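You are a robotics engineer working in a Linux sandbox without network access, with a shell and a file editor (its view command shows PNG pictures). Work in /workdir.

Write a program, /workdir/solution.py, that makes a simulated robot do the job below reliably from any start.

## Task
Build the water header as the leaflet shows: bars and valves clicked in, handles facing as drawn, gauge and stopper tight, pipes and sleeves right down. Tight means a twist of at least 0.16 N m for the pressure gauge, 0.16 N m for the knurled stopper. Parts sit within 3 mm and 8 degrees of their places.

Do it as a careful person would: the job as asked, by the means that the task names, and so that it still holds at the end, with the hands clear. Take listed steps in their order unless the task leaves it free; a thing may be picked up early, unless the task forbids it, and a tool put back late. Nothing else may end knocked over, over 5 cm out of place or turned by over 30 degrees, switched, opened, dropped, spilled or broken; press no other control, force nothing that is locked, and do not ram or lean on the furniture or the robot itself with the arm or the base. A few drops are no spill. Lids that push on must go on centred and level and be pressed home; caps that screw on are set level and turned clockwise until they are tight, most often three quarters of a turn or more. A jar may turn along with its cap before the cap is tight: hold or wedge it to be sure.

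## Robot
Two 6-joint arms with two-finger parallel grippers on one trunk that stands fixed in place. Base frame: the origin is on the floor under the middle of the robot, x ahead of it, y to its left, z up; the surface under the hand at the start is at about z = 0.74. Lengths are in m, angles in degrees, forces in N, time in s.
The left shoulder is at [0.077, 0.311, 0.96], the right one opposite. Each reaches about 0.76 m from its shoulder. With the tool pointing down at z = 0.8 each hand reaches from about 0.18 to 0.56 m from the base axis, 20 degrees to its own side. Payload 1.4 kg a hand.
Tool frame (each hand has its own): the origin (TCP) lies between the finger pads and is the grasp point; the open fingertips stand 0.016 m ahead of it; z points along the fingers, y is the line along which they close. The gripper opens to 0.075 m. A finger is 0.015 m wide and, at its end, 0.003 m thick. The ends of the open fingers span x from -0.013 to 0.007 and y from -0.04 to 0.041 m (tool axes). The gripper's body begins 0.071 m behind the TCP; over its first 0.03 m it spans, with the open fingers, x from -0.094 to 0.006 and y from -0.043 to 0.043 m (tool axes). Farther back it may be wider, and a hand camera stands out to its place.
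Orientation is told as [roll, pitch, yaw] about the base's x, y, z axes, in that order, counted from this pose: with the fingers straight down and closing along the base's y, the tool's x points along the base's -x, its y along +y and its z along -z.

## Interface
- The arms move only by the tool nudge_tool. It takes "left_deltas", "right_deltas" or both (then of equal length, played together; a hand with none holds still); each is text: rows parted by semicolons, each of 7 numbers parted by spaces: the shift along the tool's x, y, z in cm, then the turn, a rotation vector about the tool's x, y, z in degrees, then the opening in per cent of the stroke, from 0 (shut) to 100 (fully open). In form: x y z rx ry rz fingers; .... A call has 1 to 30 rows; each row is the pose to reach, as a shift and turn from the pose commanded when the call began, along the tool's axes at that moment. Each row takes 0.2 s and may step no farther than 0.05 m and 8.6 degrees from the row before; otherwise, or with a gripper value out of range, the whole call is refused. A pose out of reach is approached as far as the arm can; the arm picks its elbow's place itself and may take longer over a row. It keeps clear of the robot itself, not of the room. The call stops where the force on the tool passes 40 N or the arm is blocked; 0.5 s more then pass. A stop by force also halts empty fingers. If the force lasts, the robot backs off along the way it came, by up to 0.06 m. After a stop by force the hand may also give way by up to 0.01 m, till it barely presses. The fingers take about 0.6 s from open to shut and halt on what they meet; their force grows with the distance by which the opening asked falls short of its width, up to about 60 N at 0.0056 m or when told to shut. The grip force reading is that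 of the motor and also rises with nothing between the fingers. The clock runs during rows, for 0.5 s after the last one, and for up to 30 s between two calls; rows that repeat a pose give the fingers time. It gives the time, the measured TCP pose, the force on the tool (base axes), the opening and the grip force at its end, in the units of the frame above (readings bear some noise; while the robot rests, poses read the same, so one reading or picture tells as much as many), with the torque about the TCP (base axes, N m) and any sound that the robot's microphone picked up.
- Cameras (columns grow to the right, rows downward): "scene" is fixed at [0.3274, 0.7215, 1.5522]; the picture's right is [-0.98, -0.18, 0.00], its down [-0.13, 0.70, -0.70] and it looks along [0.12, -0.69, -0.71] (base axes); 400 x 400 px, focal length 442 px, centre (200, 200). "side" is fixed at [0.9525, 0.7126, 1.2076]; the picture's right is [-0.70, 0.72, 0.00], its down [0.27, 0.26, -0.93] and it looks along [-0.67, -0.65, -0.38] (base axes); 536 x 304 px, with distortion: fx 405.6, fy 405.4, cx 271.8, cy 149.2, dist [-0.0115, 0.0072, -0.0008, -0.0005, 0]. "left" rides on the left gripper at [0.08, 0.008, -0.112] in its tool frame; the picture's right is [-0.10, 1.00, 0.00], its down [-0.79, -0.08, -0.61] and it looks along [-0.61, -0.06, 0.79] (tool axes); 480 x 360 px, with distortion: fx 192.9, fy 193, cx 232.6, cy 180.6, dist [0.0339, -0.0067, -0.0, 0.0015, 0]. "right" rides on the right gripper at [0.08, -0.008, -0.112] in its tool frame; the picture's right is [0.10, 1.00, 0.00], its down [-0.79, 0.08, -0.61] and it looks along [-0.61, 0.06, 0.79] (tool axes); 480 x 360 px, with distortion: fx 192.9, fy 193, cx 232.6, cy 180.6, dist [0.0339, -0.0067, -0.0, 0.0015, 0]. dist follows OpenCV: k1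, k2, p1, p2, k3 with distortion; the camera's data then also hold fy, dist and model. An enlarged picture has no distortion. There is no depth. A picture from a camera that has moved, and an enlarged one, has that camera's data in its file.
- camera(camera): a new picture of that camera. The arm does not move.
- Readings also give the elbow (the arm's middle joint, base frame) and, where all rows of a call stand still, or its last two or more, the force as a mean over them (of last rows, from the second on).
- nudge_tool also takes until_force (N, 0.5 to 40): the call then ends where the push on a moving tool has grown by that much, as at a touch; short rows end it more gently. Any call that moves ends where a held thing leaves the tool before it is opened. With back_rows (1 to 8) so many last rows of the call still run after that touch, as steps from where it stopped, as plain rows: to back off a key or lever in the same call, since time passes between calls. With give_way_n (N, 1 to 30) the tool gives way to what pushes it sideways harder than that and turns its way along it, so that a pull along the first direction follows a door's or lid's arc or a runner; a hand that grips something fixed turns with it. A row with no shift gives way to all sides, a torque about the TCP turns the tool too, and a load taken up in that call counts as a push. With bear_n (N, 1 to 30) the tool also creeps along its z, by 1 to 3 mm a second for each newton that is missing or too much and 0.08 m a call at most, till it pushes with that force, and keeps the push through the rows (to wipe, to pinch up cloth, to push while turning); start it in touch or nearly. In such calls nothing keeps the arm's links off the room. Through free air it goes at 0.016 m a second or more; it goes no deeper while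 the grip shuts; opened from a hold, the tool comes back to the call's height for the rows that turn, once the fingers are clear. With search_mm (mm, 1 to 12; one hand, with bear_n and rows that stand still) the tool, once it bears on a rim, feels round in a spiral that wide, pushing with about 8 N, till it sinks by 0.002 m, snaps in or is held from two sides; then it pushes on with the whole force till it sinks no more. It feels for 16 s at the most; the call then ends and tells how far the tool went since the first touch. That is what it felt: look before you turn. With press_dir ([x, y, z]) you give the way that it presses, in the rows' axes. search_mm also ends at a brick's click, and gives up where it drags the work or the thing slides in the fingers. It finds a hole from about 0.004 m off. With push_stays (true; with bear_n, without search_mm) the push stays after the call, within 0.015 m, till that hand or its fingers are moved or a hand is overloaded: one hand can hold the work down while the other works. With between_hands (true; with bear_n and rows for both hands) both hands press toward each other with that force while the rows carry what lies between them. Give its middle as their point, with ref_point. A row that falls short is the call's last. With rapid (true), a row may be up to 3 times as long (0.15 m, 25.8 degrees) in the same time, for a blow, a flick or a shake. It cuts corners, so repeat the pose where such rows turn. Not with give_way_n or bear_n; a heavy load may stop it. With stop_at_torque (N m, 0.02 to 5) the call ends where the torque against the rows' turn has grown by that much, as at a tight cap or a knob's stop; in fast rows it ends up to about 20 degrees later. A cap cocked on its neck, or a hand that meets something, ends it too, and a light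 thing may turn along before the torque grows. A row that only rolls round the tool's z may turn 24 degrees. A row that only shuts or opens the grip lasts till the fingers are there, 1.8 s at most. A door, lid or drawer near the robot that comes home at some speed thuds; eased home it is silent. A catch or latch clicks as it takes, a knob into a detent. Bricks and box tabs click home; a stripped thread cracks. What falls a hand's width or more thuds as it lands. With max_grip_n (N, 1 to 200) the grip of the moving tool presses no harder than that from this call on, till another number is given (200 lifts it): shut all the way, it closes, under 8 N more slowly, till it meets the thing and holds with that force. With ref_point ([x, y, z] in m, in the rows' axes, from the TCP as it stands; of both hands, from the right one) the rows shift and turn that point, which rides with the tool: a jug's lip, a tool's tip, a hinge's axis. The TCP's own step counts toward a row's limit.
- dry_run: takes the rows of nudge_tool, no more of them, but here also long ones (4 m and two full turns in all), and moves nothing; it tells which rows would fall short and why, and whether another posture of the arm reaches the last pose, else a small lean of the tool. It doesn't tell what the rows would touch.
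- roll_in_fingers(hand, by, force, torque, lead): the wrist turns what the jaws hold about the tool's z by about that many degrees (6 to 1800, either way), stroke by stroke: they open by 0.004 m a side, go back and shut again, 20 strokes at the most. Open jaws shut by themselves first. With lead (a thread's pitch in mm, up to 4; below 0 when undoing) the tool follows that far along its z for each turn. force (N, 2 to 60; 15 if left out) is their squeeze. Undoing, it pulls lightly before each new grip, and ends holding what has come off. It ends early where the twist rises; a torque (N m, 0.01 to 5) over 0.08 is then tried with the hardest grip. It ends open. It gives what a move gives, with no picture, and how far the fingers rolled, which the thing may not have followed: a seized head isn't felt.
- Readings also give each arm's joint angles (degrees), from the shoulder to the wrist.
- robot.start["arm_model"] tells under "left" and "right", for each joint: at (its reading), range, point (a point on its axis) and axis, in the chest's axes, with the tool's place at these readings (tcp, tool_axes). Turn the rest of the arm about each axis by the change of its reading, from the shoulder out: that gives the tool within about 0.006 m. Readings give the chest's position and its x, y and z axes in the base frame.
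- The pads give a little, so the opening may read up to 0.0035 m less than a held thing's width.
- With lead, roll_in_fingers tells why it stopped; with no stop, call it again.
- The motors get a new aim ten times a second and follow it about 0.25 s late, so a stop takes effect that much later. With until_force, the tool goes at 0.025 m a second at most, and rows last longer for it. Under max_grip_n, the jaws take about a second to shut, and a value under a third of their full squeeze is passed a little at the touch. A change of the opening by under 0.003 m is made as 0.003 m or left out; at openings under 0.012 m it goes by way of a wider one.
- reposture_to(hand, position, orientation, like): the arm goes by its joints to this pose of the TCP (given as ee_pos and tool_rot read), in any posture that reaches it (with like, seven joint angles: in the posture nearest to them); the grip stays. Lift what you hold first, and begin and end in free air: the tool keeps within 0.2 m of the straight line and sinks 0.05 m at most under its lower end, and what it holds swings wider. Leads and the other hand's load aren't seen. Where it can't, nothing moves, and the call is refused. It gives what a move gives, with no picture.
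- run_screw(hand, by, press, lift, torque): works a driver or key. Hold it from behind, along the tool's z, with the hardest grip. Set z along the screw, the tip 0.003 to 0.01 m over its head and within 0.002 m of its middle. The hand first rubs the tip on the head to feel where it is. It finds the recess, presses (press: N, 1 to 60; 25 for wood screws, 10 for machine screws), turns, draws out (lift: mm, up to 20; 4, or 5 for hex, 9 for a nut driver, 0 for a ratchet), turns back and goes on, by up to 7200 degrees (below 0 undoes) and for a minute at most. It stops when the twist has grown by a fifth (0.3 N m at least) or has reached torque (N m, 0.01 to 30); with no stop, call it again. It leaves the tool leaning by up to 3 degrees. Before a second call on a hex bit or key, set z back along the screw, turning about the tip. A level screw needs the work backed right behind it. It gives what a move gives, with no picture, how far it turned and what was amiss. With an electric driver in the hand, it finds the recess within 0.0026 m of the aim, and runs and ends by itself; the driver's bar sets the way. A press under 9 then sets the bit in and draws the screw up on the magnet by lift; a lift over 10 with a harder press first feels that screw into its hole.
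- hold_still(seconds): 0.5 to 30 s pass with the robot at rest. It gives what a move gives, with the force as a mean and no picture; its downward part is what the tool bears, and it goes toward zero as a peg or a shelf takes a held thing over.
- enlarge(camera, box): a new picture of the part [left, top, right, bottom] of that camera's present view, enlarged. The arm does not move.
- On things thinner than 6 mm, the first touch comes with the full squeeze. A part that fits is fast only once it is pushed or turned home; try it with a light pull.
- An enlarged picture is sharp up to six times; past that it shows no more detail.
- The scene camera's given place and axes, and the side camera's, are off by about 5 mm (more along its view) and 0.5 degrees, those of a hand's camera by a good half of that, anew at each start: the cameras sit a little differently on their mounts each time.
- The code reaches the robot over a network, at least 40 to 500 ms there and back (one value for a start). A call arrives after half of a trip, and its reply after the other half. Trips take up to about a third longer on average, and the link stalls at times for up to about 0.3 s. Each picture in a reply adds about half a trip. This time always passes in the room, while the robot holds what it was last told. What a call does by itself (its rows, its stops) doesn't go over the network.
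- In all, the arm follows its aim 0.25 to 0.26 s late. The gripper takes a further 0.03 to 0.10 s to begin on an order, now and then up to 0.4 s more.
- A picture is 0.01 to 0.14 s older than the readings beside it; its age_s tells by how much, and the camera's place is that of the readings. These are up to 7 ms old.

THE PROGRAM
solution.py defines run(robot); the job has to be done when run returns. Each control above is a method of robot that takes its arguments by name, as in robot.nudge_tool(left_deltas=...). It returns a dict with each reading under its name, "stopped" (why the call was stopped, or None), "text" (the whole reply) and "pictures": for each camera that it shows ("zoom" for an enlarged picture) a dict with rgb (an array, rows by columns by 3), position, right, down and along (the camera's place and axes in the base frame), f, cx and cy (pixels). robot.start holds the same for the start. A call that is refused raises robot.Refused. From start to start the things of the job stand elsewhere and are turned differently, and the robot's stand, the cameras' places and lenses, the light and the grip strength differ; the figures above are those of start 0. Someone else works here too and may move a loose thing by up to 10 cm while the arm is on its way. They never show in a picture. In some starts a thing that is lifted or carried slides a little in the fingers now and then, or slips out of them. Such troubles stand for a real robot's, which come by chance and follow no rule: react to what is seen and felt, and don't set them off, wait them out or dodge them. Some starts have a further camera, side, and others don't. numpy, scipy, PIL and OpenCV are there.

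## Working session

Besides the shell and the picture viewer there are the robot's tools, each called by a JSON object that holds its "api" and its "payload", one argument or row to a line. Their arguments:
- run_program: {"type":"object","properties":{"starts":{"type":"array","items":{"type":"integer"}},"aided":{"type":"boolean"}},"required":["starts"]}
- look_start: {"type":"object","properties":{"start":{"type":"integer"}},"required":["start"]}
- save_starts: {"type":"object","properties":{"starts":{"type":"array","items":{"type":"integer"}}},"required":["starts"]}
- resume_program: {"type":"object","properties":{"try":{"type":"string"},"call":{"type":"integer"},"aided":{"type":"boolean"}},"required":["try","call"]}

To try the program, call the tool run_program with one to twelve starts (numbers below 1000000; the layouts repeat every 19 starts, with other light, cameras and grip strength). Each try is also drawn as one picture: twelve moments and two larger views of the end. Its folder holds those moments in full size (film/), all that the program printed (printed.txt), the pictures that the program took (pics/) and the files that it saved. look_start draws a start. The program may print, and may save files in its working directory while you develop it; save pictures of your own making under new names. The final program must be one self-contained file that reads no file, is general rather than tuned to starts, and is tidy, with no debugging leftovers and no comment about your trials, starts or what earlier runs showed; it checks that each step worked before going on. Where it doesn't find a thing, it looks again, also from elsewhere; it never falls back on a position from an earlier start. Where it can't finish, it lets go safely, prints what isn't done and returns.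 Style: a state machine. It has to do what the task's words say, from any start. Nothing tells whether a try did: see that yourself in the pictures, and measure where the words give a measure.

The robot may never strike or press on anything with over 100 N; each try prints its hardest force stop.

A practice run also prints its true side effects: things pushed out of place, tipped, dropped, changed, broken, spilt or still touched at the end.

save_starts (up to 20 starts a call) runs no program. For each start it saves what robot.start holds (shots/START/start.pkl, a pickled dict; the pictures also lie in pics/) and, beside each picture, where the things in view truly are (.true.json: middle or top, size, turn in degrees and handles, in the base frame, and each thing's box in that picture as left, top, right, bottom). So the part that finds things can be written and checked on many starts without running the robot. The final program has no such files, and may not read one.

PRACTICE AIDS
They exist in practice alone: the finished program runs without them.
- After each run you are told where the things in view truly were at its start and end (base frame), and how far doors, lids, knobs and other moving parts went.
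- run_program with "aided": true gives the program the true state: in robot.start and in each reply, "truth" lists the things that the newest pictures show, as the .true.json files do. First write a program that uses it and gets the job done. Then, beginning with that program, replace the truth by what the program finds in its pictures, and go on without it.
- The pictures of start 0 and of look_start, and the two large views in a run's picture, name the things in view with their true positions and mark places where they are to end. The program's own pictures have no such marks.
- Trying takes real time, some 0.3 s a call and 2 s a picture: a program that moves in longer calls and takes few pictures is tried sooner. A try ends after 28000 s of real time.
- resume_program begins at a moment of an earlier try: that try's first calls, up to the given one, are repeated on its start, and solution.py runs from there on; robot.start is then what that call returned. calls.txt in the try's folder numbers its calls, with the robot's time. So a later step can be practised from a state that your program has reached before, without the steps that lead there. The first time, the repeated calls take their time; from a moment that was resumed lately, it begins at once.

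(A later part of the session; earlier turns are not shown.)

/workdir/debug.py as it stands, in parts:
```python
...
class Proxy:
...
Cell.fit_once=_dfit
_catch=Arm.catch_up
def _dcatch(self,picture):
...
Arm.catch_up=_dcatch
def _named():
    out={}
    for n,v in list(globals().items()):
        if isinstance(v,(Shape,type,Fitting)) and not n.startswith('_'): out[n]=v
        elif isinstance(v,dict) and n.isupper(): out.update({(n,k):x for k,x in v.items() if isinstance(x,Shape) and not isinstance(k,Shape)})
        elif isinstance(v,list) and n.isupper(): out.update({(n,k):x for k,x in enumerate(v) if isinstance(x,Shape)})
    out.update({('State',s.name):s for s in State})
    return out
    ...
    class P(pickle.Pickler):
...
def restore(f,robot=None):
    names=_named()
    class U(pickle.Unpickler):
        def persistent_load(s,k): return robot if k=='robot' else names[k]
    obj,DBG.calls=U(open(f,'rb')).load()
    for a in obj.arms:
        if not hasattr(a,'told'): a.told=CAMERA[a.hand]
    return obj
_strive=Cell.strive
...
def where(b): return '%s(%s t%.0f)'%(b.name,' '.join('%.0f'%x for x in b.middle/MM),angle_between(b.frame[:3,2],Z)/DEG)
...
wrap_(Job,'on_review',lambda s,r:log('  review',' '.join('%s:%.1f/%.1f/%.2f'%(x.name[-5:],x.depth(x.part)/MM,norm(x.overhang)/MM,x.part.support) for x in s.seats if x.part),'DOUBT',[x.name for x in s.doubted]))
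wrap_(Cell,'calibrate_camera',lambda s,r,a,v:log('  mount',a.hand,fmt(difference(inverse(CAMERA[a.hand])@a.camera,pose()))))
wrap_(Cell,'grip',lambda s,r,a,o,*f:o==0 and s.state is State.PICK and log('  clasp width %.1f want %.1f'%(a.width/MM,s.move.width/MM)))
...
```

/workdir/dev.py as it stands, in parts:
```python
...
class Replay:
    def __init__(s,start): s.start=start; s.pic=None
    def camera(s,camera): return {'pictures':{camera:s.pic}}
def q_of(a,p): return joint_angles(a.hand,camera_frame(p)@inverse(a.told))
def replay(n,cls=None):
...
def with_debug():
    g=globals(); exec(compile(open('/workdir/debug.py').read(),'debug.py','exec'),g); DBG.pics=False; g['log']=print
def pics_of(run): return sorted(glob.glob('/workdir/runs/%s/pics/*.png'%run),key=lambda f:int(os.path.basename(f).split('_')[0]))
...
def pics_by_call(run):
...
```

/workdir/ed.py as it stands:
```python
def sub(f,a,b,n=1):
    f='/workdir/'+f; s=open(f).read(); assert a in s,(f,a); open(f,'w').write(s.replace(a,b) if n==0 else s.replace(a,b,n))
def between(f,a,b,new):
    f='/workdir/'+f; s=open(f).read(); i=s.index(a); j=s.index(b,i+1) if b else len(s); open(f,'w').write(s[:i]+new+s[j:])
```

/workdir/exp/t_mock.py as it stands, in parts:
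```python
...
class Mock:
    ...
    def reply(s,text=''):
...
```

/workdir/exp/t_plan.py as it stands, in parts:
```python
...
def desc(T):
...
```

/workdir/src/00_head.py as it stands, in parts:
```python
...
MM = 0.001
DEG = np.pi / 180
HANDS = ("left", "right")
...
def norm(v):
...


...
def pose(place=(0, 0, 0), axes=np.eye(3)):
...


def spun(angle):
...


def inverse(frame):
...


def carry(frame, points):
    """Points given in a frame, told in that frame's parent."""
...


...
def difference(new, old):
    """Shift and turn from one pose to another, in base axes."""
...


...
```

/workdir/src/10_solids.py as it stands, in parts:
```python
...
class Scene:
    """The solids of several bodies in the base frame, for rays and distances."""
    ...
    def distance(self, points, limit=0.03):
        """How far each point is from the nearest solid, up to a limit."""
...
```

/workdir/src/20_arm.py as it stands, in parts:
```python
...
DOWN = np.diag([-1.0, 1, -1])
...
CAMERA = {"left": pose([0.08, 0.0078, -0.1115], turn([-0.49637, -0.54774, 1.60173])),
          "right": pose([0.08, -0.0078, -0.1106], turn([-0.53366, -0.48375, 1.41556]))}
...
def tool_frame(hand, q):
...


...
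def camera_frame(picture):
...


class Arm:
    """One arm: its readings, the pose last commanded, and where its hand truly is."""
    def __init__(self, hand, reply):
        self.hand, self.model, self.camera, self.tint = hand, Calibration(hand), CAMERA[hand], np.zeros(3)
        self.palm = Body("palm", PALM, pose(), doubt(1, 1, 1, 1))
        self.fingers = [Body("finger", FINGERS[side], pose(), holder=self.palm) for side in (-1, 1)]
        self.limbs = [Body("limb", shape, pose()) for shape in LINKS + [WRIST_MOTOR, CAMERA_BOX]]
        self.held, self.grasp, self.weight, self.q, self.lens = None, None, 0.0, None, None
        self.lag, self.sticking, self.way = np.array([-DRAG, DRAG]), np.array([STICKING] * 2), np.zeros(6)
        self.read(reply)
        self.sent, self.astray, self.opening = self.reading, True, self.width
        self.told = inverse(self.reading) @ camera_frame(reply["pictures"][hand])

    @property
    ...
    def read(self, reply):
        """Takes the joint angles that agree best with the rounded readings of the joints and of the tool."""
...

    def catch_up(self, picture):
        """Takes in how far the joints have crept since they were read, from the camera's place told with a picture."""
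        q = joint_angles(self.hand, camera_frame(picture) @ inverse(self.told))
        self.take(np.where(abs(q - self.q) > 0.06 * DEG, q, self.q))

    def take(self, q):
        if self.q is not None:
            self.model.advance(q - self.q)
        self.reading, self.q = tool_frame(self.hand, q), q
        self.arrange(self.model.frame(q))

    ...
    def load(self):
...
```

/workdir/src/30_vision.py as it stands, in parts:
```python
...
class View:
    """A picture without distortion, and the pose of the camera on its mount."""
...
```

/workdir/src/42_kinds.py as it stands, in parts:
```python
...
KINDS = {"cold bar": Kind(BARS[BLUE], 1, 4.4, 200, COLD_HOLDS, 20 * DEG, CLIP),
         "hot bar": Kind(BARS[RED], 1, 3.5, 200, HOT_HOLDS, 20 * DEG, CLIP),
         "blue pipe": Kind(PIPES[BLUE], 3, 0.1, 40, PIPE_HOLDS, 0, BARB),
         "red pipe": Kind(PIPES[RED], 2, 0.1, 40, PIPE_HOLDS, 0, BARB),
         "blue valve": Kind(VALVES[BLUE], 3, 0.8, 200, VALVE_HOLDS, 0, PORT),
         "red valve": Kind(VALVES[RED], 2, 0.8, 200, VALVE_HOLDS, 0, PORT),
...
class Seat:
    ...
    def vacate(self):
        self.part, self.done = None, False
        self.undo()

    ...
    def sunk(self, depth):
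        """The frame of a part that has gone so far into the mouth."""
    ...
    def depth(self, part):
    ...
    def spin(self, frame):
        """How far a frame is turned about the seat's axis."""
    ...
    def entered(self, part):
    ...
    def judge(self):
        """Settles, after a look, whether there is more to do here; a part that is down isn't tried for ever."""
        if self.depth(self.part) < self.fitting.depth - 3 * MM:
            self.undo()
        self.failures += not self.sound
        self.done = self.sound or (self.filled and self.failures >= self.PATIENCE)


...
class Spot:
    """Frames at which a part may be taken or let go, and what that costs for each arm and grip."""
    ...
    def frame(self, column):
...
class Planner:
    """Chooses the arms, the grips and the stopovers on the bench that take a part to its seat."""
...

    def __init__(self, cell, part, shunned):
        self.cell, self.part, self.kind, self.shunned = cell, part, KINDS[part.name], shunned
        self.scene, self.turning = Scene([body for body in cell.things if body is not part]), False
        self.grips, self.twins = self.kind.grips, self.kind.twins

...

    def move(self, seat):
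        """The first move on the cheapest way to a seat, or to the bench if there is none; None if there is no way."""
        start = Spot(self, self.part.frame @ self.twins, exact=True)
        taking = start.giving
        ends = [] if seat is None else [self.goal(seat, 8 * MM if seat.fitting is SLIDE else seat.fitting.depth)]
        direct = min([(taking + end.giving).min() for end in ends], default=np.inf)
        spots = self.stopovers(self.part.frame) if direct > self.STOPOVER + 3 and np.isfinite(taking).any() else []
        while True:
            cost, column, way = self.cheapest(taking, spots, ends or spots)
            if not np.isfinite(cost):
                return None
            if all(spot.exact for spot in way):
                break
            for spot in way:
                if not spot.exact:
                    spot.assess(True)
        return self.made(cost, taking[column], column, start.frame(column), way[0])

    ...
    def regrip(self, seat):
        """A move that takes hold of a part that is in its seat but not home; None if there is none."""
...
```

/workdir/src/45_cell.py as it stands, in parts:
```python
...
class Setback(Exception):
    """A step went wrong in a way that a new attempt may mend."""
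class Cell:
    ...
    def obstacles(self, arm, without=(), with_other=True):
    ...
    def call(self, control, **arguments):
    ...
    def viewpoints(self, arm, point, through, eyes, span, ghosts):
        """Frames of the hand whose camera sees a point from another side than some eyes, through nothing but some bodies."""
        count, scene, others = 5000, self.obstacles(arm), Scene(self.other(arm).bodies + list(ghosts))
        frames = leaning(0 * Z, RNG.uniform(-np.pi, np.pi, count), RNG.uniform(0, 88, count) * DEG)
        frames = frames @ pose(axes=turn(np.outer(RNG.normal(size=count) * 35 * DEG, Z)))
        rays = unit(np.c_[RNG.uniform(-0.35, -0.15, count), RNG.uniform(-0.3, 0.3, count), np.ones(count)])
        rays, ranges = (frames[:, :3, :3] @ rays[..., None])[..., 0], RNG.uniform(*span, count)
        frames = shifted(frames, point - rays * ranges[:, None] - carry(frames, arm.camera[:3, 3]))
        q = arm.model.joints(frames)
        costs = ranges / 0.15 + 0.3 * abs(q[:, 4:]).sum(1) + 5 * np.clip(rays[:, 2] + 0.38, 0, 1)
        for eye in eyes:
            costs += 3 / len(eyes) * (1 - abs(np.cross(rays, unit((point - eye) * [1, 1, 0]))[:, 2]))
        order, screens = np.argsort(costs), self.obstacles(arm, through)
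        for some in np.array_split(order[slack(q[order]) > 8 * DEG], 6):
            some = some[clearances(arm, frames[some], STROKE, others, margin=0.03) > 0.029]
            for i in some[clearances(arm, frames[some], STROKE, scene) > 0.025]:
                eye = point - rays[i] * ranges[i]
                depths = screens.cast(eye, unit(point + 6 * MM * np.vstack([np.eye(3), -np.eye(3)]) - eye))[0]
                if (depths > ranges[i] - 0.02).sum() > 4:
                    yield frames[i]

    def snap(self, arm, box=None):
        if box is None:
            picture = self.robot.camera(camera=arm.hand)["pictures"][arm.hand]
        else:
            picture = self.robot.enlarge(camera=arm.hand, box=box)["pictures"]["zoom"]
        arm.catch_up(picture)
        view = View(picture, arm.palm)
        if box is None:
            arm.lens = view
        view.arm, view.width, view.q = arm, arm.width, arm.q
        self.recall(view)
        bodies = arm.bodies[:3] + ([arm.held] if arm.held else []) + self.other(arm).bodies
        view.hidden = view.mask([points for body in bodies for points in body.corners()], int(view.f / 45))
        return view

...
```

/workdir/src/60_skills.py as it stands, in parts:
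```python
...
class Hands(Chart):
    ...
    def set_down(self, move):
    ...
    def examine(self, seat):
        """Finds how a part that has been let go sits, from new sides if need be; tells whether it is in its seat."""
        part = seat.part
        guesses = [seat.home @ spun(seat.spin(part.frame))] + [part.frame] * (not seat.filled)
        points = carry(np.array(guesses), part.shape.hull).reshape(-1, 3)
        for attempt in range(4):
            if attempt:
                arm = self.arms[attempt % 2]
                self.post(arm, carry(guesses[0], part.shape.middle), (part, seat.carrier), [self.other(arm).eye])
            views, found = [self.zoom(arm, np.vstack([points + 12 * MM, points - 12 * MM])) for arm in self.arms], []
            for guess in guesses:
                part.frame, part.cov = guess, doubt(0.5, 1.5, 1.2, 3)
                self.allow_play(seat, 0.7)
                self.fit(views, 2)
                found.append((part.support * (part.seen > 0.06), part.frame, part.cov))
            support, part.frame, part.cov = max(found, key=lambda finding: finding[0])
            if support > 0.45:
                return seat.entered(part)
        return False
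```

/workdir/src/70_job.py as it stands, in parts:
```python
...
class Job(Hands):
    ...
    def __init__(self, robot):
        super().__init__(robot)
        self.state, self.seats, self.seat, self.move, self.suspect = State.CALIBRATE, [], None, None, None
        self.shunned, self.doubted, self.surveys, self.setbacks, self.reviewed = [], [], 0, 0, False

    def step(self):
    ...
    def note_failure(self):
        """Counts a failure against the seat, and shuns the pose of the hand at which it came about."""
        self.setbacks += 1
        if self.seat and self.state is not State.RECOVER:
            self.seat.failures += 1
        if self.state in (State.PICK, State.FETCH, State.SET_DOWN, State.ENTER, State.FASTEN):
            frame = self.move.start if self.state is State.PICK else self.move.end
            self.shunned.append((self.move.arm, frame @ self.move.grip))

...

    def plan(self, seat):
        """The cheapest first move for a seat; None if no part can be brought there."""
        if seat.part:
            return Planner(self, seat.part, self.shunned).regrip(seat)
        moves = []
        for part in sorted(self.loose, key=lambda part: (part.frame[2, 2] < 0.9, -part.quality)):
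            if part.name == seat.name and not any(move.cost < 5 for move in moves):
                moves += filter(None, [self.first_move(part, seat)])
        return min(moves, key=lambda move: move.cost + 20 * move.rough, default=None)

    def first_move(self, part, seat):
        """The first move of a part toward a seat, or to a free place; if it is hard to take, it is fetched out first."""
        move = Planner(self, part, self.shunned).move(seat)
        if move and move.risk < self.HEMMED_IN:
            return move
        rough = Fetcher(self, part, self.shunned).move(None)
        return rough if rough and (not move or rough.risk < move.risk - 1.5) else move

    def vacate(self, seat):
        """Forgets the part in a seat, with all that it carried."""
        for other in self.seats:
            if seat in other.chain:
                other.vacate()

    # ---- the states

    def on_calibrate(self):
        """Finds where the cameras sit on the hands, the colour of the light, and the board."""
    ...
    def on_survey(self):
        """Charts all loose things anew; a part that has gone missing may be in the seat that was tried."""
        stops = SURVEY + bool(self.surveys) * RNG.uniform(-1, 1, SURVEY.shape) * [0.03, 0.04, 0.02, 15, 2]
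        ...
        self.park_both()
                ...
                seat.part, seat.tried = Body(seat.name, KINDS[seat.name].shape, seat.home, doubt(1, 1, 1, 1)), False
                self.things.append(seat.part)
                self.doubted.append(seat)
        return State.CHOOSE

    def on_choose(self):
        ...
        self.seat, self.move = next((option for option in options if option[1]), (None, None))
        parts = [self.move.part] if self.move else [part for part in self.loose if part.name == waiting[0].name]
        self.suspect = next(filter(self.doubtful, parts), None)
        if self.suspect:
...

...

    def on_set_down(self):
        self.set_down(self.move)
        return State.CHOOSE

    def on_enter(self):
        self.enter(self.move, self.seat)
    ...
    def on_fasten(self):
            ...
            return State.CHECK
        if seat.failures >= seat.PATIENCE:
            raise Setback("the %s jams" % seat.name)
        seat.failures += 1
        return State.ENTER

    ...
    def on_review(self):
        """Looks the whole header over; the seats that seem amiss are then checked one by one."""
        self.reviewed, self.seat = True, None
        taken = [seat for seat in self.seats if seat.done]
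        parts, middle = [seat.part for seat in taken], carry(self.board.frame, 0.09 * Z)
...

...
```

```bash
cd /workdir && cat runs/047_start42/pics/1254_zoom.json; echo; ls shots | head -30 | tr '\n' ' '; cat > tmp/a.py <<'EOF'
exec(open('/workdir/dev.py').read())
for f in sorted(glob.glob('shots/*/start.pkl'))[:8]:
    s=pickle.load(open(f,'rb'))
    for h in HANDS:
        a=Arm(h,s); said=pose(s[h+'_ee_pos'],Rotation.from_euler('xyz',s[h+'_tool_rot'],degrees=True).as_matrix()@DOWN)
        d=difference(inverse(CAMERA[h])@inverse(said)@camera_frame(s['pictures'][h]),pose()); e=difference(said,a.reading)
        print(f[6:9],h,'told-CAMERA',d[:3]/MM,d[3:]/DEG,' said-reading',e[:3]/MM,e[3:]/DEG,s['chest position'])
EOF
python tmp/a.py; grep -c crept runs/047_start*/log.txt
```

```text
0 1 10 11 12 13 14 15 16 17 18 19 2 20 3 38 4 40 5 6 7 8 9 0/s left told-CAMERA [0.24 0.1  0.27] [ 0.05 -0.07  0.03]  said-reading [ 0.02 -0.03  0.04] [ 0.01  0.03 -0.02] [0.0, -0.0, 0.9599]
0/s right told-CAMERA [ 0.43 -0.08 -0.07] [ 0.05 -0.06 -0.01]  said-reading [-0.05  0.    0.05] [ 0.   -0.   -0.02] [0.0, -0.0, 0.9599]
1/s left told-CAMERA [0.75 0.31 0.3 ] [ 0.04  0.01 -0.08]  said-reading [-0.03 -0.04  0.  ] [ 0.02 -0.   -0.  ] [0.0002, -0.0, 0.9599]
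1/s right told-CAMERA [ 0.53 -0.09  0.08] [-0.01  0.   -0.07]  said-reading [-0.01 -0.04  0.01] [-0.01  0.03 -0.02] [0.0002, -0.0, 0.9599]
10/ left told-CAMERA [-0.55  0.09  0.09] [-0.07  0.08 -0.  ]  said-reading [-0.01 -0.03  0.01] [0.01 0.02 0.01] [-0.0, -0.0002, 0.96]
10/ right told-CAMERA [-0.37 -0.06  0.62] [-0.06  0.05 -0.07]  said-reading [ 0.02 -0.    0.04] [ 0.04  0.   -0.  ] [-0.0, -0.0002, 0.96]
11/ left told-CAMERA [ 0.46 -0.49 -0.07] [-0.02 -0.03  0.01]  said-reading [-0.   -0.02  0.03] [-0.03  0.02  0.01] [0.0002, 0.0001, 0.96]
11/ right told-CAMERA [ 0.17 -0.51 -0.35] [-0.04 -0.06 -0.04]  said-reading [ 0.04 -0.04  0.  ] [-0.    0.05  0.01] [0.0002, 0.0001, 0.96]
12/ left told-CAMERA [-0.31 -0.56 -0.23] [ 0.04  0.08 -0.02]  said-reading [ 0.07 -0.02  0.02] [ 0.02  0.04 -0.01] [-0.0001, 0.0001, 0.96]
12/ right told-CAMERA [-0.66  0.08  0.17] [ 0.11  0.06 -0.01]  said-reading [-0.04 -0.03  0.02] [ 0.04 -0.04 -0.02] [-0.0001, 0.0001, 0.96]
13/ left told-CAMERA [ 0.09 -0.41 -0.3 ] [-0.11  0.03  0.04]  said-reading [ 0.02 -0.01 -0.02] [0.02 0.03 0.01] [0.0001, -0.0, 0.96]
13/ right told-CAMERA [-0.5   0.13 -0.5 ] [-0.07  0.01  0.  ]  said-reading [-0.03  0.04  0.02] [ 0.01 -0.02 -0.01] [0.0001, -0.0, 0.96]
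14/ left told-CAMERA [-0.49  0.28  0.23] [ 0.03 -0.11  0.01]  said-reading [ 0.01 -0.02  0.  ] [ 0.01 -0.02  0.01] [-0.0, 0.0, 0.96]
14/ right told-CAMERA [0.03 0.62 0.27] [ 0.01 -0.06 -0.03]  said-reading [ 0.01  0.   -0.05] [ 0.03 -0.02 -0.03] [-0.0, 0.0, 0.96]
15/ left told-CAMERA [ 0.35  0.23 -0.13] [-0.01  0.    0.03]  said-reading [ 0.01 -0.    0.01] [ 0.02  0.01 -0.  ] [-0.0001, 0.0001, 0.96]
15/ right told-CAMERA [ 0.3  -0.33 -0.23] [-0.    0.05 -0.03]  said-reading [0.   0.   0.05] [-0.04  0.   -0.03] [-0.0001, 0.0001, 0.96]
runs/047_start42/log.txt:333
runs/047_start47/log.txt:40
runs/047_start51/log.txt:247
runs/047_start57/log.txt:195cat: runs/047_start42/pics/1254_zoom.json: No such file or directory
```

```bash
cd /workdir && cat runs/047_start42/pics/010_zoom.json; echo; cat > tmp/a.py <<'EOF'
exec(open('/workdir/dev.py').read())
run='047_start42'; P=pics_by_call(run); tr=[]
with open('runs/%s/trace.pkl'%run,'rb') as f:
    while True:
        try: tr.append(pickle.load(f))
        except EOFError: break
rows={h:[] for h in HANDS}
for t in tr:
    for k in (1,2):
        if t['n']+k in P and (k==1 or t['n']+1 in P):
            c=json.load(open(P[t['n']+k][:-4]+'.json')); F=camera_frame(c); T=tool_frame(t['hand'],t['q1'])
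            d=difference(F,T@CAMERA[t['hand']])
            if norm(d[:3])<.01: rows[t['hand']].append(np.r_[t['n'],d[:3]/MM,d[3:]/DEG,T[:3,:3].T@d[:3]/MM,T[:3,:3].T@d[3:]/DEG,t['q1']/DEG])
for h in HANDS:
    R=np.array(rows[h]); print(h,len(R),'median',np.median(R[:,1:13],0),'\n   mad',1.48*np.median(abs(R[:,1:13]-np.median(R[:,1:13],0)),0))
    print(R[::len(R)//12][:,[0,1,2,3,4,5,6,13,14,15,16,17,18]])
EOF
python tmp/a.py
```

```text
{"position": [0.3103, 0.1309, 1.0935], "right": [0.3476, 0.9375, 0.0151], "down": [0.6205, -0.2422, 0.7459], "along": [0.7029, -0.25, -0.6659], "f": 440.3, "cx": 235.1, "cy": 182.7, "age_s": 0.026}
left 204 median [ 0.78  0.1  -0.11  0.05  0.03 -0.01 -0.5   0.3   0.43 -0.03  0.03  0.03] 
   mad [0.24 0.2  0.19 0.05 0.06 0.04 0.23 0.31 0.31 0.04 0.07 0.04]
[[   2.      0.63   -0.51   -0.1     0.03    0.06    0.24   13.92   -4.82  103.91   78.43    0.45   14.2 ]
 [  84.      0.55    0.21    0.14    0.04    0.15   -0.02  -11.11   25.03  118.75   40.54   -0.28  -11.19]
 [ 161.      0.89    0.4    -0.33   -0.09    0.03   -0.08   -2.41   20.    153.03  -22.57  -31.1   -40.69]
 [ 727.      0.64    0.29   -0.12    0.04    0.04   -0.    -33.3    11.67   86.28   86.24   -0.01   -3.35]
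 [ 966.      0.7    -0.02   -0.4     0.08   -0.05   -0.05   -2.19   52.56   75.79   23.    -11.58  -15.07]
 [1027.      0.77    0.07   -0.16    0.05   -0.04   -0.05  -30.6    45.8    53.99   47.49  -18.91  -22.19]
 [1098.      0.7     0.34    0.06    0.05    0.04   -0.03  -24.4    24.73   93.7    37.48   -5.3    -8.64]
 [1166.      0.67   -0.18   -0.1     0.06    0.05   -0.04  -30.21   30.27   87.09   38.03   -6.7    -9.05]
 [1242.      0.91    0.13   -0.37    0.02    0.03   -0.09  -11.39    7.77   96.25   37.44   27.1    22.99]
 [1734.      1.08    0.09   -0.15    0.01   -0.1     0.    -22.78   31.75   71.6    37.01   -5.18   -3.56]
 [1819.      0.81    0.29   -0.35    0.1     0.06    0.05  -23.42   26.88   89.67   16.2    -5.78   -2.48]
 [1895.      0.65    0.36   -0.08    0.04    0.06   -0.    -23.3    35.03   74.57   34.2    -5.7    -4.38]]
right 367 median [-0.35  0.34 -0.63  0.05  0.03 -0.03  0.61  0.45  0.24 -0.01 -0.    0.06] 
   mad [0.33 0.35 0.25 0.04 0.05 0.03 0.42 0.28 0.27 0.04 0.06 0.03]
[[  14.     -0.15    0.89   -0.32    0.05    0.08   -0.17  -13.5    -4.6   103.68   78.6    -0.64  -13.79]
 [ 217.     -0.13    0.52   -0.17    0.1    -0.01   -0.02   39.04   49.61   72.42   34.91   -2.8    -3.48]
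 [ 414.     -0.3     1.19   -0.48    0.05    0.06   -0.36   42.7    54.39   61.01   70.1    39.59  103.71]
 [ 679.     -0.51    1.07   -0.15    0.07    0.19   -0.     -7.26   42.38   92.79   27.9    11.11  -95.78]
 [ 787.     -0.4     1.18   -0.72    0.07   -0.03   -0.07   41.49   55.39   52.29   35.41   28.02   36.68]
 [ 897.     -0.32    0.63   -0.35    0.05    0.03   -0.05   45.77   53.36   58.92   43.32   13.54   31.11]
 [1252.     -0.51    0.17   -0.82    0.04    0.03   -0.03   38.18   39.93   66.25   16.77   -3.78    1.2 ]
 [1400.     -0.25    0.45   -0.63    0.06    0.06   -0.01   38.4    37.53   73.5     8.58   -3.18    1.32]
 [1560.     -0.77    0.01   -0.72    0.05    0.07   -0.02   38.33   37.49   74.8     7.29   -2.51    4.64]
 [1718.     -0.41    0.35   -0.45   -0.01    0.03    0.28  -10.87   30.12   71.9    49.2    -4.06   -7.27]
 [2030.     -0.17    0.32   -0.84    0.05   -0.01   -0.04   33.36   34.54   78.09   12.48   -8.57   -2.5 ]
 [2161.     -1.02    0.72   -0.69    0.07    0.19   -0.02    1.87    5.4   148.38  -17.5     1.2     2.59]
 [2257.     -0.24    0.24   -0.37    0.06    0.07   -0.01   39.13   35.43   65.4    48.4    -2.1    -3.68]]
```

```bash
cd /workdir && cat src/50_chart.py && cat > tmp/e.py <<'EOF'
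from ed import *
sub('src/20_arm.py','''        self.told = inverse(self.reading) @ camera_frame(reply["pictures"][hand])
''','')
between('src/20_arm.py','    def catch_up(self, picture):','    def take(self, q):','''    def has_crept(self, picture):
        """Whether the joints have moved on since they were read, to judge by the camera's place told with a picture."""
        return norm(difference(camera_frame(picture), self.reading @ CAMERA[self.hand])[3:]) > 0.22 * DEG

''')
between('src/45_cell.py','    def snap(self, arm, box=None):','        view = View(picture, arm.palm)','''    def picture(self, arm, box):
        if box is None:
            return self.robot.camera(camera=arm.hand)["pictures"][arm.hand]
        return self.robot.enlarge(camera=arm.hand, box=box)["pictures"]["zoom"]

    def snap(self, arm, box=None):
        picture = self.picture(arm, box)
        if arm.has_crept(picture):
            self.call("hold_still", seconds=0.5)
            picture = self.picture(arm, box)
''')
sub('dev.py','inverse(a.told)','inverse(CAMERA[a.hand])')
between('debug.py','_catch=Arm.catch_up','def _named','')
sub('debug.py','''    for a in obj.arms:
        if not hasattr(a,'told'): a.told=CAMERA[a.hand]
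''','''    for s in obj.seats: vars(s).setdefault('retries',0)
    vars(obj).setdefault('reviews',0)
''')
EOF
PYTHONPATH=. python tmp/e.py; cat >> tmp/a.py <<'EOF'
for h in HANDS:
    R=np.array(rows[h]); x=norm(R[:,4:7]); print(h,[(t,int((x>t).sum())) for t in (.15,.22,.3,.5)],len(x))
EOF
python tmp/a.py | tail -2
```

```text
# ---------------------------------------------------------------- charting the bench


class Chart(Cell):
    """Finds the things on the bench in the views of a survey."""

    def __init__(self, robot):
        super().__init__(robot)
        self.board, self.furniture, self.views = None, {}, []

    def learn_tint(self, arm, views):
        """Takes the colour of the bare strip of bench before the robot."""
        strip = np.c_[RNG.uniform([0.22, -0.45], [0.36, 0.5], (900, 2)), np.full(900, BENCH_Z)]
        colours = []
        for view in views:
            pixels = view.project(strip)[0]
            columns, rows = pixels[view.shows(pixels)].astype(int).T
            colours.append(view.rgb[rows, columns])
        arm.tint = np.median(colour_features(np.vstack(colours)), 0)
        for view in views:
            view.adapt(arm.tint)

    @contextmanager
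    def recalling(self, views):
        """Thinks of the arms, for a while, as standing where they stood for some views."""
        now = [(arm, arm.q, arm.width) for arm in self.arms]
        for view in views:
            self.recall(view)
        yield
        for arm, q, arm.width in now:
            arm.take(q)

    def review(self, views, searches=1):
        for view in views:
            with self.recalling([view]):
                self.fit([view], searches)

    def trial(self, views, frame):
        """Fits a board and both hands to views; gives the board and what would be learnt, but keeps nothing."""
        board, before = Body("board", BOARD, frame, doubt(20, 0.01, 0.01, 4)), self.memory()
        self.things.append(board)
        with self.recalling(views):
            self.fit_once(views, 4, 0.3)
        self.things.pop()
        learnt = self.memory()
        self.remember(before)
        return board, learnt

    def find_board(self, views):
        """Finds the board with one view of each arm; it then anchors everything else."""
        region = np.array([[0.35, -0.2], [0.7, 0.2]])
        frames = [frame for view in 2 * views for frame in Finder([view]).hunt_flat(BOARD, region)[:3]]
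        boards = [self.trial(views, frame)[0] for frame in frames]
        if not any(board.support > 0.5 for board in boards):
            raise Setback("the board isn't in sight")
        board, learnt = self.trial(views, max(boards, key=lambda board: board.support ** 3 * board.seen).frame)
        self.remember(learnt)
        self.board, board.cov = board, None
        self.things += [board, Body("rack", RACK, board.frame)]

    def best(self, finder, name, shape, frames, cov, ground=None):
        """Fits a shape to the edges from each of some frames; gives the body that suits edges and colours best."""
        bodies = [Body(name, shape, frame, cov) for frame in frames]
        for body in bodies:
            views = sorted(finder.views, key=lambda view: -view.sight(body))[:6]
            Fit(views, self.things + [body], [body]).run(2).commit()
            self.rate(body, finder, ground)
        return max(bodies, key=lambda body: body.merit, default=None)

    def rate(self, body, finder, ground):
        """Quality tells how well a body suits the pictures; merit also counts how much of them it accounts for."""
        if body.shape.flat:
            body.merit = body.quality = finder.score(body.frame[None], body.shape.swatches)[0][0] * body.support
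        else:
            total, area = finder.cover(body, self.things)
            fault = ground.fault(body.shape, body.frame) if ground else 0
            body.quality = total / (area + 300) * body.support * max(1 - fault, 0)
            body.merit = body.quality * np.sqrt(area) * (1.15 if body.frame[2, 2] > 0.95 else 1)

    def finder(self, views):
        finder = Finder([view.still() for view in views])
        for body in self.things:
            if body.shape.crisp.any():
                finder.explain(body)
        return finder

    def region(self, low=(-9, -9), high=(9, 9)):
        """A part of the bench, given from the board's middle."""
        return self.board.frame[:2, 3] + np.clip([low, high], *BENCH_SPAN)

    def front_places(self):
        """Points on the strip of bench before the board."""
        return np.array(list(product(self.board.frame[0, 3] - [0.245, 0.2, 0.155], np.arange(-0.24, 0.25, 0.08), [BENCH_Z])))

    def find_furniture(self, views):
        """Finds the leaflet and the trays, which are turned no more than a little; the pipes help to tell theirs."""
        for name, shape, region in (("leaflet", LEAFLET, self.region((0.08, -0.25), (9, 0.25))),
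                                    ("pipe tray", PIPE_TRAY, self.region((-0.22, 0.22), (0.15, 0.48))),
                                    ("parts tray", PARTS_TRAY, self.region((-0.22, -0.48), (0.15, -0.22)))):
            finder, before = self.finder(views), [self.furniture[name].frame] if name in self.furniture else []
            sought = FULL_PIPE_TRAY if shape is PIPE_TRAY and not before else shape
            body = self.best(finder, name, sought, before + list(finder.hunt_flat(sought, region)), doubt(8, 0.01, 0.01, 3))
            if body is None:
                raise Setback("the %s isn't in sight" % name)
            body.shape, self.furniture[name] = shape, body
            self.things.append(body)

    def missing(self, names=KINDS):
        """The names of the parts that haven't been found, one for each."""
        found = [body.name for body in self.things]
        return [name for name in names for _ in range(KINDS[name].count - found.count(name))]

    def candidates(self, finder, ground, name, region):
        """The best body of a kind at each likely place, until there are enough good ones."""
        shape, bodies = KINDS[name].shape, []
        for _, seeds in zip(range(10), finder.places(shape, region)):
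            bodies.append(self.best(finder, name, shape, finder.hunt(shape, ground, seeds), doubt(2, 2, 5, 5), ground))
            good = [body for body in bodies if body.quality > 0.27]
            if len(good) and len(finder.distinct(shape, np.array([b.frame for b in good]), 9)) >= len(self.missing([name])):
                break
        return bodies

    @staticmethod
    def settle(body, ground):
        """Stands a nearly upright part right up, and lifts a small one out of the ground."""
        shape = body.shape
        if shape.reversible and body.frame[2, 2] < 0:
            body.frame = body.frame @ KINDS[body.name].twins[-1]
        if body.frame[2, 2] > np.cos((14 if shape.reversible else 6) * DEG) and shape.size < 0.05:
            body.frame = turned(body.frame, turn_vector(turn_onto(body.frame[:3, 2], Z)), body.middle)
            body.cov = doubt(1, 0.7, 0.5, 2)
        gap = ground.gaps(shape, body.frame[None], ground.low)[0][0]
        if -5 * MM < gap < (3 * MM if shape.reversible else 0):
            body.frame = shifted(body.frame, -gap * Z)

    def find_parts(self, views, region):
        """Finds the parts that are missing: the big before the small, and the plain cases first."""
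        finder, ground, names, pool = self.finder(views), Ground(self.things), list(KINDS), []
        for group, least in ((names[:2], 0.2), (names[2:4], 0.2), (names[4:], 0.17), (names, 0.13), (names, 0.09)):
            for name in dict.fromkeys(self.missing(group)):
                pool += self.candidates(finder, ground, name, region)
            while True:
                open_ones = [body for body in pool if body.quality > least and body.name in self.missing(group)]
                if not open_ones:
                    break
                chosen = max(open_ones, key=lambda body: body.merit)
                self.settle(chosen, ground)
                self.things.append(chosen)
                finder.explain(chosen)
                pool.remove(chosen)
                for body in pool:
                    if norm(body.middle - chosen.middle) < body.shape.size + chosen.shape.size:
                        self.rate(body, finder, ground)
left [(0.15, 62), (0.22, 20), (0.3, 6), (0.5, 0)] 204
right [(0.15, 77), (0.22, 31), (0.3, 14), (0.5, 2)] 367
```

```bash
cd /workdir && cat > tmp/e.py <<'EOF'
from ed import *
sub('src/45_cell.py',"        order, screens = np.argsort(costs), self.obstacles(arm, through)\n","        order, screens = np.argsort(costs), Scene(self.obstacles(arm, through).bodies + list(ghosts))\n")
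between('src/60_skills.py',"        guesses = [seat.home @ spun(seat.spin(part.frame))]","        points = carry(np.array(guesses)",'''        spin, perched = spun(seat.spin(part.frame)), [seat.sunk(np.clip(seat.depth(part), 0, seat.fitting.depth - 3 * MM))]
        guesses = [frame @ spin for frame in [seat.home] + perched * (not seat.filled)] + [part.frame] * (not seat.entered(part))
''')
sub('src/60_skills.py','''            if support > 0.45:
                return seat.entered(part)
        return False
''','''            if support > 0.45 and (seat.entered(part) or attempt > 1):
                return seat.entered(part)
        return False
''')
sub('src/42_kinds.py','''        self.part, self.done = None, False
''','''        self.part, self.done, self.retries = None, False, 0
''')
sub('src/42_kinds.py','''        self.failures += not self.sound
        self.done = self.sound or (self.filled and self.failures >= self.PATIENCE)
''','''        self.failures, self.retries = self.failures + (not self.sound), self.retries + 1
        self.done = self.sound or (self.filled and self.retries >= self.PATIENCE)
''')
between('src/42_kinds.py','    def __init__(self, cell, part, shunned):\n        self.cell','        self.grips, self.twins = self.kind.grips','''    def __init__(self, cell, part, shunned, without=()):
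        self.cell, self.part, self.kind, self.shunned = cell, part, KINDS[part.name], shunned
        self.scene, self.turning = Scene([body for body in cell.things if body is not part and body not in without]), False
''')
sub('src/42_kinds.py','''    def move(self, seat):
        """The first move on the cheapest way to a seat, or to the bench if there is none; None if there is no way."""
        start = Spot(self, self.part.frame @ self.twins, exact=True)
''','''    def start(self):
        return Spot(self, self.part.frame @ self.twins, exact=True)

    def move(self, seat):
        """The first move on the cheapest way to a seat, or to the bench if there is none; None if there is no way."""
        start = self.start()
''')
between('src/70_job.py','    def plan(self, seat):','    def first_move(','''    def plan(self, seat):
        """The cheapest first move for a seat; None if no part can be brought there."""
        if seat.part:
            return Planner(self, seat.part, self.shunned).regrip(seat)
        parts, moves = [part for part in self.loose if part.name == seat.name], []
        for part in sorted(parts, key=lambda part: (part.frame[2, 2] < 0.9, -part.quality)):
            if not any(move.cost < 5 for move in moves):
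                moves += filter(None, [self.first_move(part, seat)])
        best = min(moves, key=lambda move: move.cost + 20 * move.rough, default=None)
        if best and best.risk < self.HEMMED_IN:
            return best
        return next(filter(None, map(self.make_room, parts)), best)

    def make_room(self, part):
        """A move that takes away the loose part that most hinders the taking of another; None if none is to blame."""
        def risk(without):
            return Planner(self, part, self.shunned, without).start().giving.min()

        skin = carry(part.frame, part.shape.skin(8 * MM))
        gaps = {other: Scene([other]).distance(skin).min() for other in self.loose if other is not part}
        near = sorted((other for other in gaps if gaps[other] < 0.05), key=gaps.get)
        if not near or not risk(near) + 3 < risk([]):
            return None
        moves = (self.first_move(other, None) for other in sorted(near, key=lambda other: risk([other])))
        return next((move for move in moves if move and move.risk < self.HEMMED_IN), None)

''')
sub('src/70_job.py','''                self.things.append(seat.part)
                self.doubted.append(seat)
''','''                self.things.append(seat.part)
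                self.doubted.append(seat)
''')
sub('src/70_job.py','''        parts = [self.move.part] if self.move else [part for part in self.loose if part.name == waiting[0].name]
''','''        parts = [part for part in self.loose if (part is self.move.part if self.move else part.name == waiting[0].name)]
''')
sub('src/70_job.py','''    def on_set_down(self):
        self.set_down(self.move)
''','''    def on_set_down(self):
        if self.seat:
            self.seat.failures += self.move.part.name != self.seat.name
        self.set_down(self.move)
''')
sub('src/70_job.py','''        self.shunned, self.doubted, self.surveys, self.setbacks, self.reviewed = [], [], 0, 0, False
''','''        self.shunned, self.doubted, self.reviewed = [], [], False
        self.surveys = self.reviews = self.setbacks = 0
''')
sub('src/70_job.py','''        """Looks the whole header over; the seats that seem amiss are then checked one by one."""
        self.reviewed, self.seat = True, None
''','''        """Looks the whole header over; seats that seem amiss are then checked, and those given up get a second round."""
        self.reviewed, self.reviews, self.seat = True, self.reviews + 1, None
        for seat in self.seats if self.reviews == 1 else ():
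            seat.failures //= 2
''')
sub('src/70_job.py','''        if seat.failures >= seat.PATIENCE:
            raise Setback("the %s jams" % seat.name)
        seat.failures += 1
''','''        seat.failures += 1
        if seat.failures % 3 == 0:
            raise Setback("the %s jams" % seat.name)
''')
EOF
PYTHONPATH=. python tmp/e.py; sed -n '/^class Body/,/^class Scene/p' src/10_solids.py; cat > tmp/a.py <<'EOF'
exec(open('/workdir/dev.py').read()); with_debug()
f=sorted(glob.glob('/workdir/runs/047_start47/ck/032*_CHOOSE.pkl'))[0]
j=restore(f); seat=j.seats[0]
for k in range(5):
    t=time.time(); m=j.plan(seat); print(where(m.part),m.arm.hand,'cost %.1f risk %.1f'%(m.cost,m.risk),m.rough,desc(m.end@m.grip),'%.1fs'%(time.time()-t))
    if m.stand is None: break
    m.part.frame=m.stand
EOF
python tmp/a.py
```

```text
class Body:
    """A shape at a pose; cov tells how well that pose is known (None: exactly)."""

    def __init__(self, name, shape, frame, cov=None, holder=None):
        self.name, self.shape, self.frame, self.cov, self.holder = name, shape, frame, cov, holder
        self.support = self.seen = self.quality = self.merit = 0.0
        self.inspected = False

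    @property
    def middle(self):
        return carry(self.frame, self.shape.middle)

    def corners(self):
        """For each solid, points whose hull it is."""
        return [carry(self.frame, solid.corners) for solid in self.shape.solids]

    def surround(self, margin):
        """Points that enclose the body with a margin."""
        return carry(self.frame, np.array(list(product(*zip(self.shape.low - margin, self.shape.high + margin)))))

    def loosen(self, *spreads):
        if self.cov is not None:
            self.cov = self.cov + doubt(*spreads)

    def rock(self, pivot, angle):
        """Allows for a lean by so many degrees about a pivot."""
        ways = np.c_[np.cross([X, Y], self.middle - pivot), [X, Y]] * angle * DEG
        self.cov = self.cov + ways.T @ ways

    def put(self, frame):
        """Gives the body a new pose; its covariance turns with it."""
        if self.cov is not None:
            self.cov = turned_doubt(self.cov, frame[:3, :3] @ self.frame[:3, :3].T)
        self.frame = frame


class Scene:
red pipe(540 345 796 t0) left cost 0.7 risk 0.4 False at [299.8 161.9 804.4] az -30 tilt 10 4.8s
hot bar(484 381 770 t90) left cost 14.4 risk 1.3 False at [268.  -17.2 763.5] az 120 tilt 10 10.0s
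hot bar(258 15 754 t90) right cost 8.2 risk 0.5 False at [347.9  90.  783.3] az 0 tilt 60 8.3s
hot bar(348 93 761 t0) left cost 1.3 risk 0.4 False at [550.2  92.7 828.4] az -30 tilt 20 0.4s
```

```bash
cd /workdir && ./P 047_start42 666 722 220 | grep -v crept; echo; ./P 047_start51 100 107 200;  ./P 047_start57 844 1000 200 | grep -v "crept\|parts"
```

```text
666 parts red pipe(607 294 795 t0)67 red pipe(608 344 795 t0)65 blue pipe(611 445 795 t0)51 blue pipe(611 495 796 t0)45 blue pipe(610 395 795 t0)42 blue valve(470 -239 778 t1)38 blue valve(473 -290 778 t0)36 blue valve(4
666 PICK red valve(523 -468 757 t91) right cost 21.5 w16 at [521.9 -438.8 763.5] az -35 tilt 17 -> at [259.2 -244.1 764. ] az -90 tilt 10 bench risk 5.4
670 track red valve sup 0.50 seen 245 [0.4 -0.3 -0.9] mm [-1.2 -0. -0.7] deg
672 track red valve sup 0.52 seen 233 [0.2 0.1 0.1] mm [0.2 -0.2 0.1] deg
676 close_in True [-0.4 -1.8 0.4] mm [-0.5 0. -0.6] deg
676 approach off [-0.4 -1.8 0.4] mm [-0.5 0. -0.6] deg part moved [0.5 -1.3 -1.2] mm [-2.6 0.9 -0.6] deg
677 clasp width 14.6 want 15.8
680 track red valve sup 0.65 seen 228 in hand [1.2 -0. -0.5] mm [3.2 -3. 1. ] deg
683 track red valve sup 0.72 seen 224 in hand [1.3 -0.2 -0.4] mm [4.9 -2.5 1.5] deg
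690 refit 0.45>0.45 r [0.4 0.2 0.9] mm [-0.1 0.1 0. ] deg sup 0.43/158 0.1s
690 refit 0.45>0.45 r [0.1 -0. 0.5] mm [-0.1 0.1 0. ] deg sup 0.43/158 0.1s
690 track red valve sup 0.43 seen 251 [-0.2 -0.1 0.1] mm [0.4 -0.1 -0.1] deg
690 INSPECT red valve(243 -273 758 t90) q 0.50
699 parts red pipe(607 294 795 t0)67 red pipe(608 344 795 t0)65 blue pipe(611 445 795 t0)51 blue pipe(611 495 796 t0)45 blue pipe(610 395 795 t0)42 blue valve(470 -239 778 t1)38 blue valve(473 -290 778 t0)36 blue valve(4
699 PICK red valve(239 -272 753 t90) right cost 12.1 w11 at [240.2 -301.8 760.6] az 82 tilt 30 -> at [340.9 157.8 803. ] az 15 tilt 60 bench risk 3.7
704 track red valve sup 0.62 seen 179 [-0.2 0.2 0.2] mm [0.8 0.1 0.5] deg
707 track red valve sup 0.70 seen 182 [-0.1 -0. -0.2] mm [-0.2 0.3 0.1] deg
707 close_in True [-0.5 1.1 0.1] mm [0.1 -0. 0.2] deg
707 approach off [-0.5 1.1 0.1] mm [0.1 -0. 0.2] deg part moved [-1.3 -1.4 -1. ] mm [0.4 1.2 0.7] deg
708 clasp width 10.4 want 11.2
711 track red valve sup 0.67 seen 181 in hand [-1. 0.5 -0.2] mm [-0.4 -0. 0.3] deg
713 call nudge_tool right {} F [-0.6, 0.2, 2.9] w 0.0104 | right hand out of reach, approached as far as the arm can: row 24 (row 24: the arm would meet the robot's body; short by 0.005 m and 0.0 degrees)
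713 *** SETBACK the right arm was stopped on its way
721 SURVEY

100 track sleeve sup 0.79 seen 147 [-0. 0. -0.] mm [0. 0.1 -0. ] deg
100 PICK hot bar(438 441 770 t90) left cost 9.0 w24 at [412.2 439.8 774.7] az -5 tilt 50 -> at [296.9 168.8 786.1] az -120 tilt 40 bench risk 1.7
104 track hot bar sup 0.49 seen 622 [-0.3 0.1 -0. ] mm [0.1 0. -0. ] deg
107 track hot bar sup 0.00 seen 0 [0. 0. 0.] mm [0. 0. 0.] deg
107 *** SETBACK the hot bar doesn't show where it should
107 SURVEY
844 PICK blue valve(485 -192 760 t82) right cost 17.8 w24 at [487.3 -181.7 764.8] az 146 tilt 17 -> at [258.4 115.3 761.5] az 180 tilt 0 bench risk 4.3
849 track blue valve sup 0.79 seen 229 [0.1 -0. -0.2] mm [-0.2 -0.3 0.1] deg
851 track blue valve sup 0.74 seen 217 [0. -0.2 -0.4] mm [0.2 -0.2 0. ] deg
854 close_in True [0.6 -0.2 0.3] mm [0.4 0.1 -0.9] deg
854 approach off [0.6 -0.2 0.3] mm [0.4 0.1 -0.9] deg part moved [1.1 0.2 -1.6] mm [1.1 -0.4 0.6] deg
855 clasp width 26.6 want 23.8
859 *** SETBACK the fingers didn't close on the blue valve as they should
859 SURVEY
896 refit 0.43>0.42 r [3.3 0.2 2.7] mm [-0.1 0.6 0.4] deg sup 0.42/389 0.2s
896 refit 0.44>0.44 l [-0.6 4.6 10.4] mm [0.6 0.9 0. ] deg sup 0.44/391 0.2s
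896 INSPECT blue valve(485 -192 759 t83) q 0.31
906 PICK blue valve(485 -192 760 t81) right cost 18.2 w24 at [486.3 -186.7 764. ] az 122 tilt 24 -> at [278.2 -205.6 761. ] az 60 tilt 10 bench risk 4.7
910 track blue valve sup 0.71 seen 232 [-0.3 0.5 -0.4] mm [-0. -0.5 -0. ] deg
913 track blue valve sup 0.69 seen 225 [-0.1 0.2 -0. ] mm [-0.5 0. 0.1] deg
917 close_in True [-0.2 0.2 1.5] mm [0.4 0.3 -1.6] deg
917 approach off [-0.2 0.2 1.5] mm [0.4 0.3 -1.6] deg part moved [-0. -0.7 -0.1] mm [-0.9 0. 0. ] deg
918 clasp width 26.6 want 23.8
922 *** SETBACK the fingers didn't close on the blue valve as they should
922 SURVEY
965 refit 0.36>0.37 l [-4.1 3.8 10.2] mm [0.6 0.7 0.4] deg sup 0.36/384 0.2s
965 refit 0.38>0.37 r [1.6 -1.6 2.7] mm [-0.1 0.4 0.3] deg sup 0.36/358 0.2s
965 INSPECT blue valve(485 -192 760 t83) q 0.42
975 PICK blue valve(485 -192 760 t82) right cost 8.5 w16 at [479.5 -218.5 763.3] az 72 tilt 0 -> at [297.9 -162.3 763.3] az -165 tilt 0 rough risk 4.5
979 track blue valve sup 0.77 seen 243 [-0.6 0.1 -0.4] mm [0. -0.3 0. ] deg
981 track blue valve sup 0.72 seen 234 [-0.4 -0.2 -0.6] mm [0.3 0. 0. ] deg
981 close_in True [-0.8 -0.4 0.9] mm [0.1 -0.3 0.1] deg
981 approach off [-0.8 -0.4 0.9] mm [0.1 -0.3 0.1] deg part moved [-0.8 0.3 -1.8] mm [1. -0.3 0.7] deg
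982 clasp width 14.8 want 15.8
984 FETCH
991 INSPECT blue valve(270 -171 758 t82) q 0.55
999 refit 0.43>0.43 r [0.3 -0.3 -0.3] mm [-0.1 -0.4 -0.3] deg sup 0.42/573 0.3s
1000 PICK blue valve(257 -162 753 t90) right cost 20.5 w16 at [283.6 -155.2 763.6] az 17 tilt 0 -> at [255.4 153.9 764.7] az -0 tilt 15 bench risk 3.0
```

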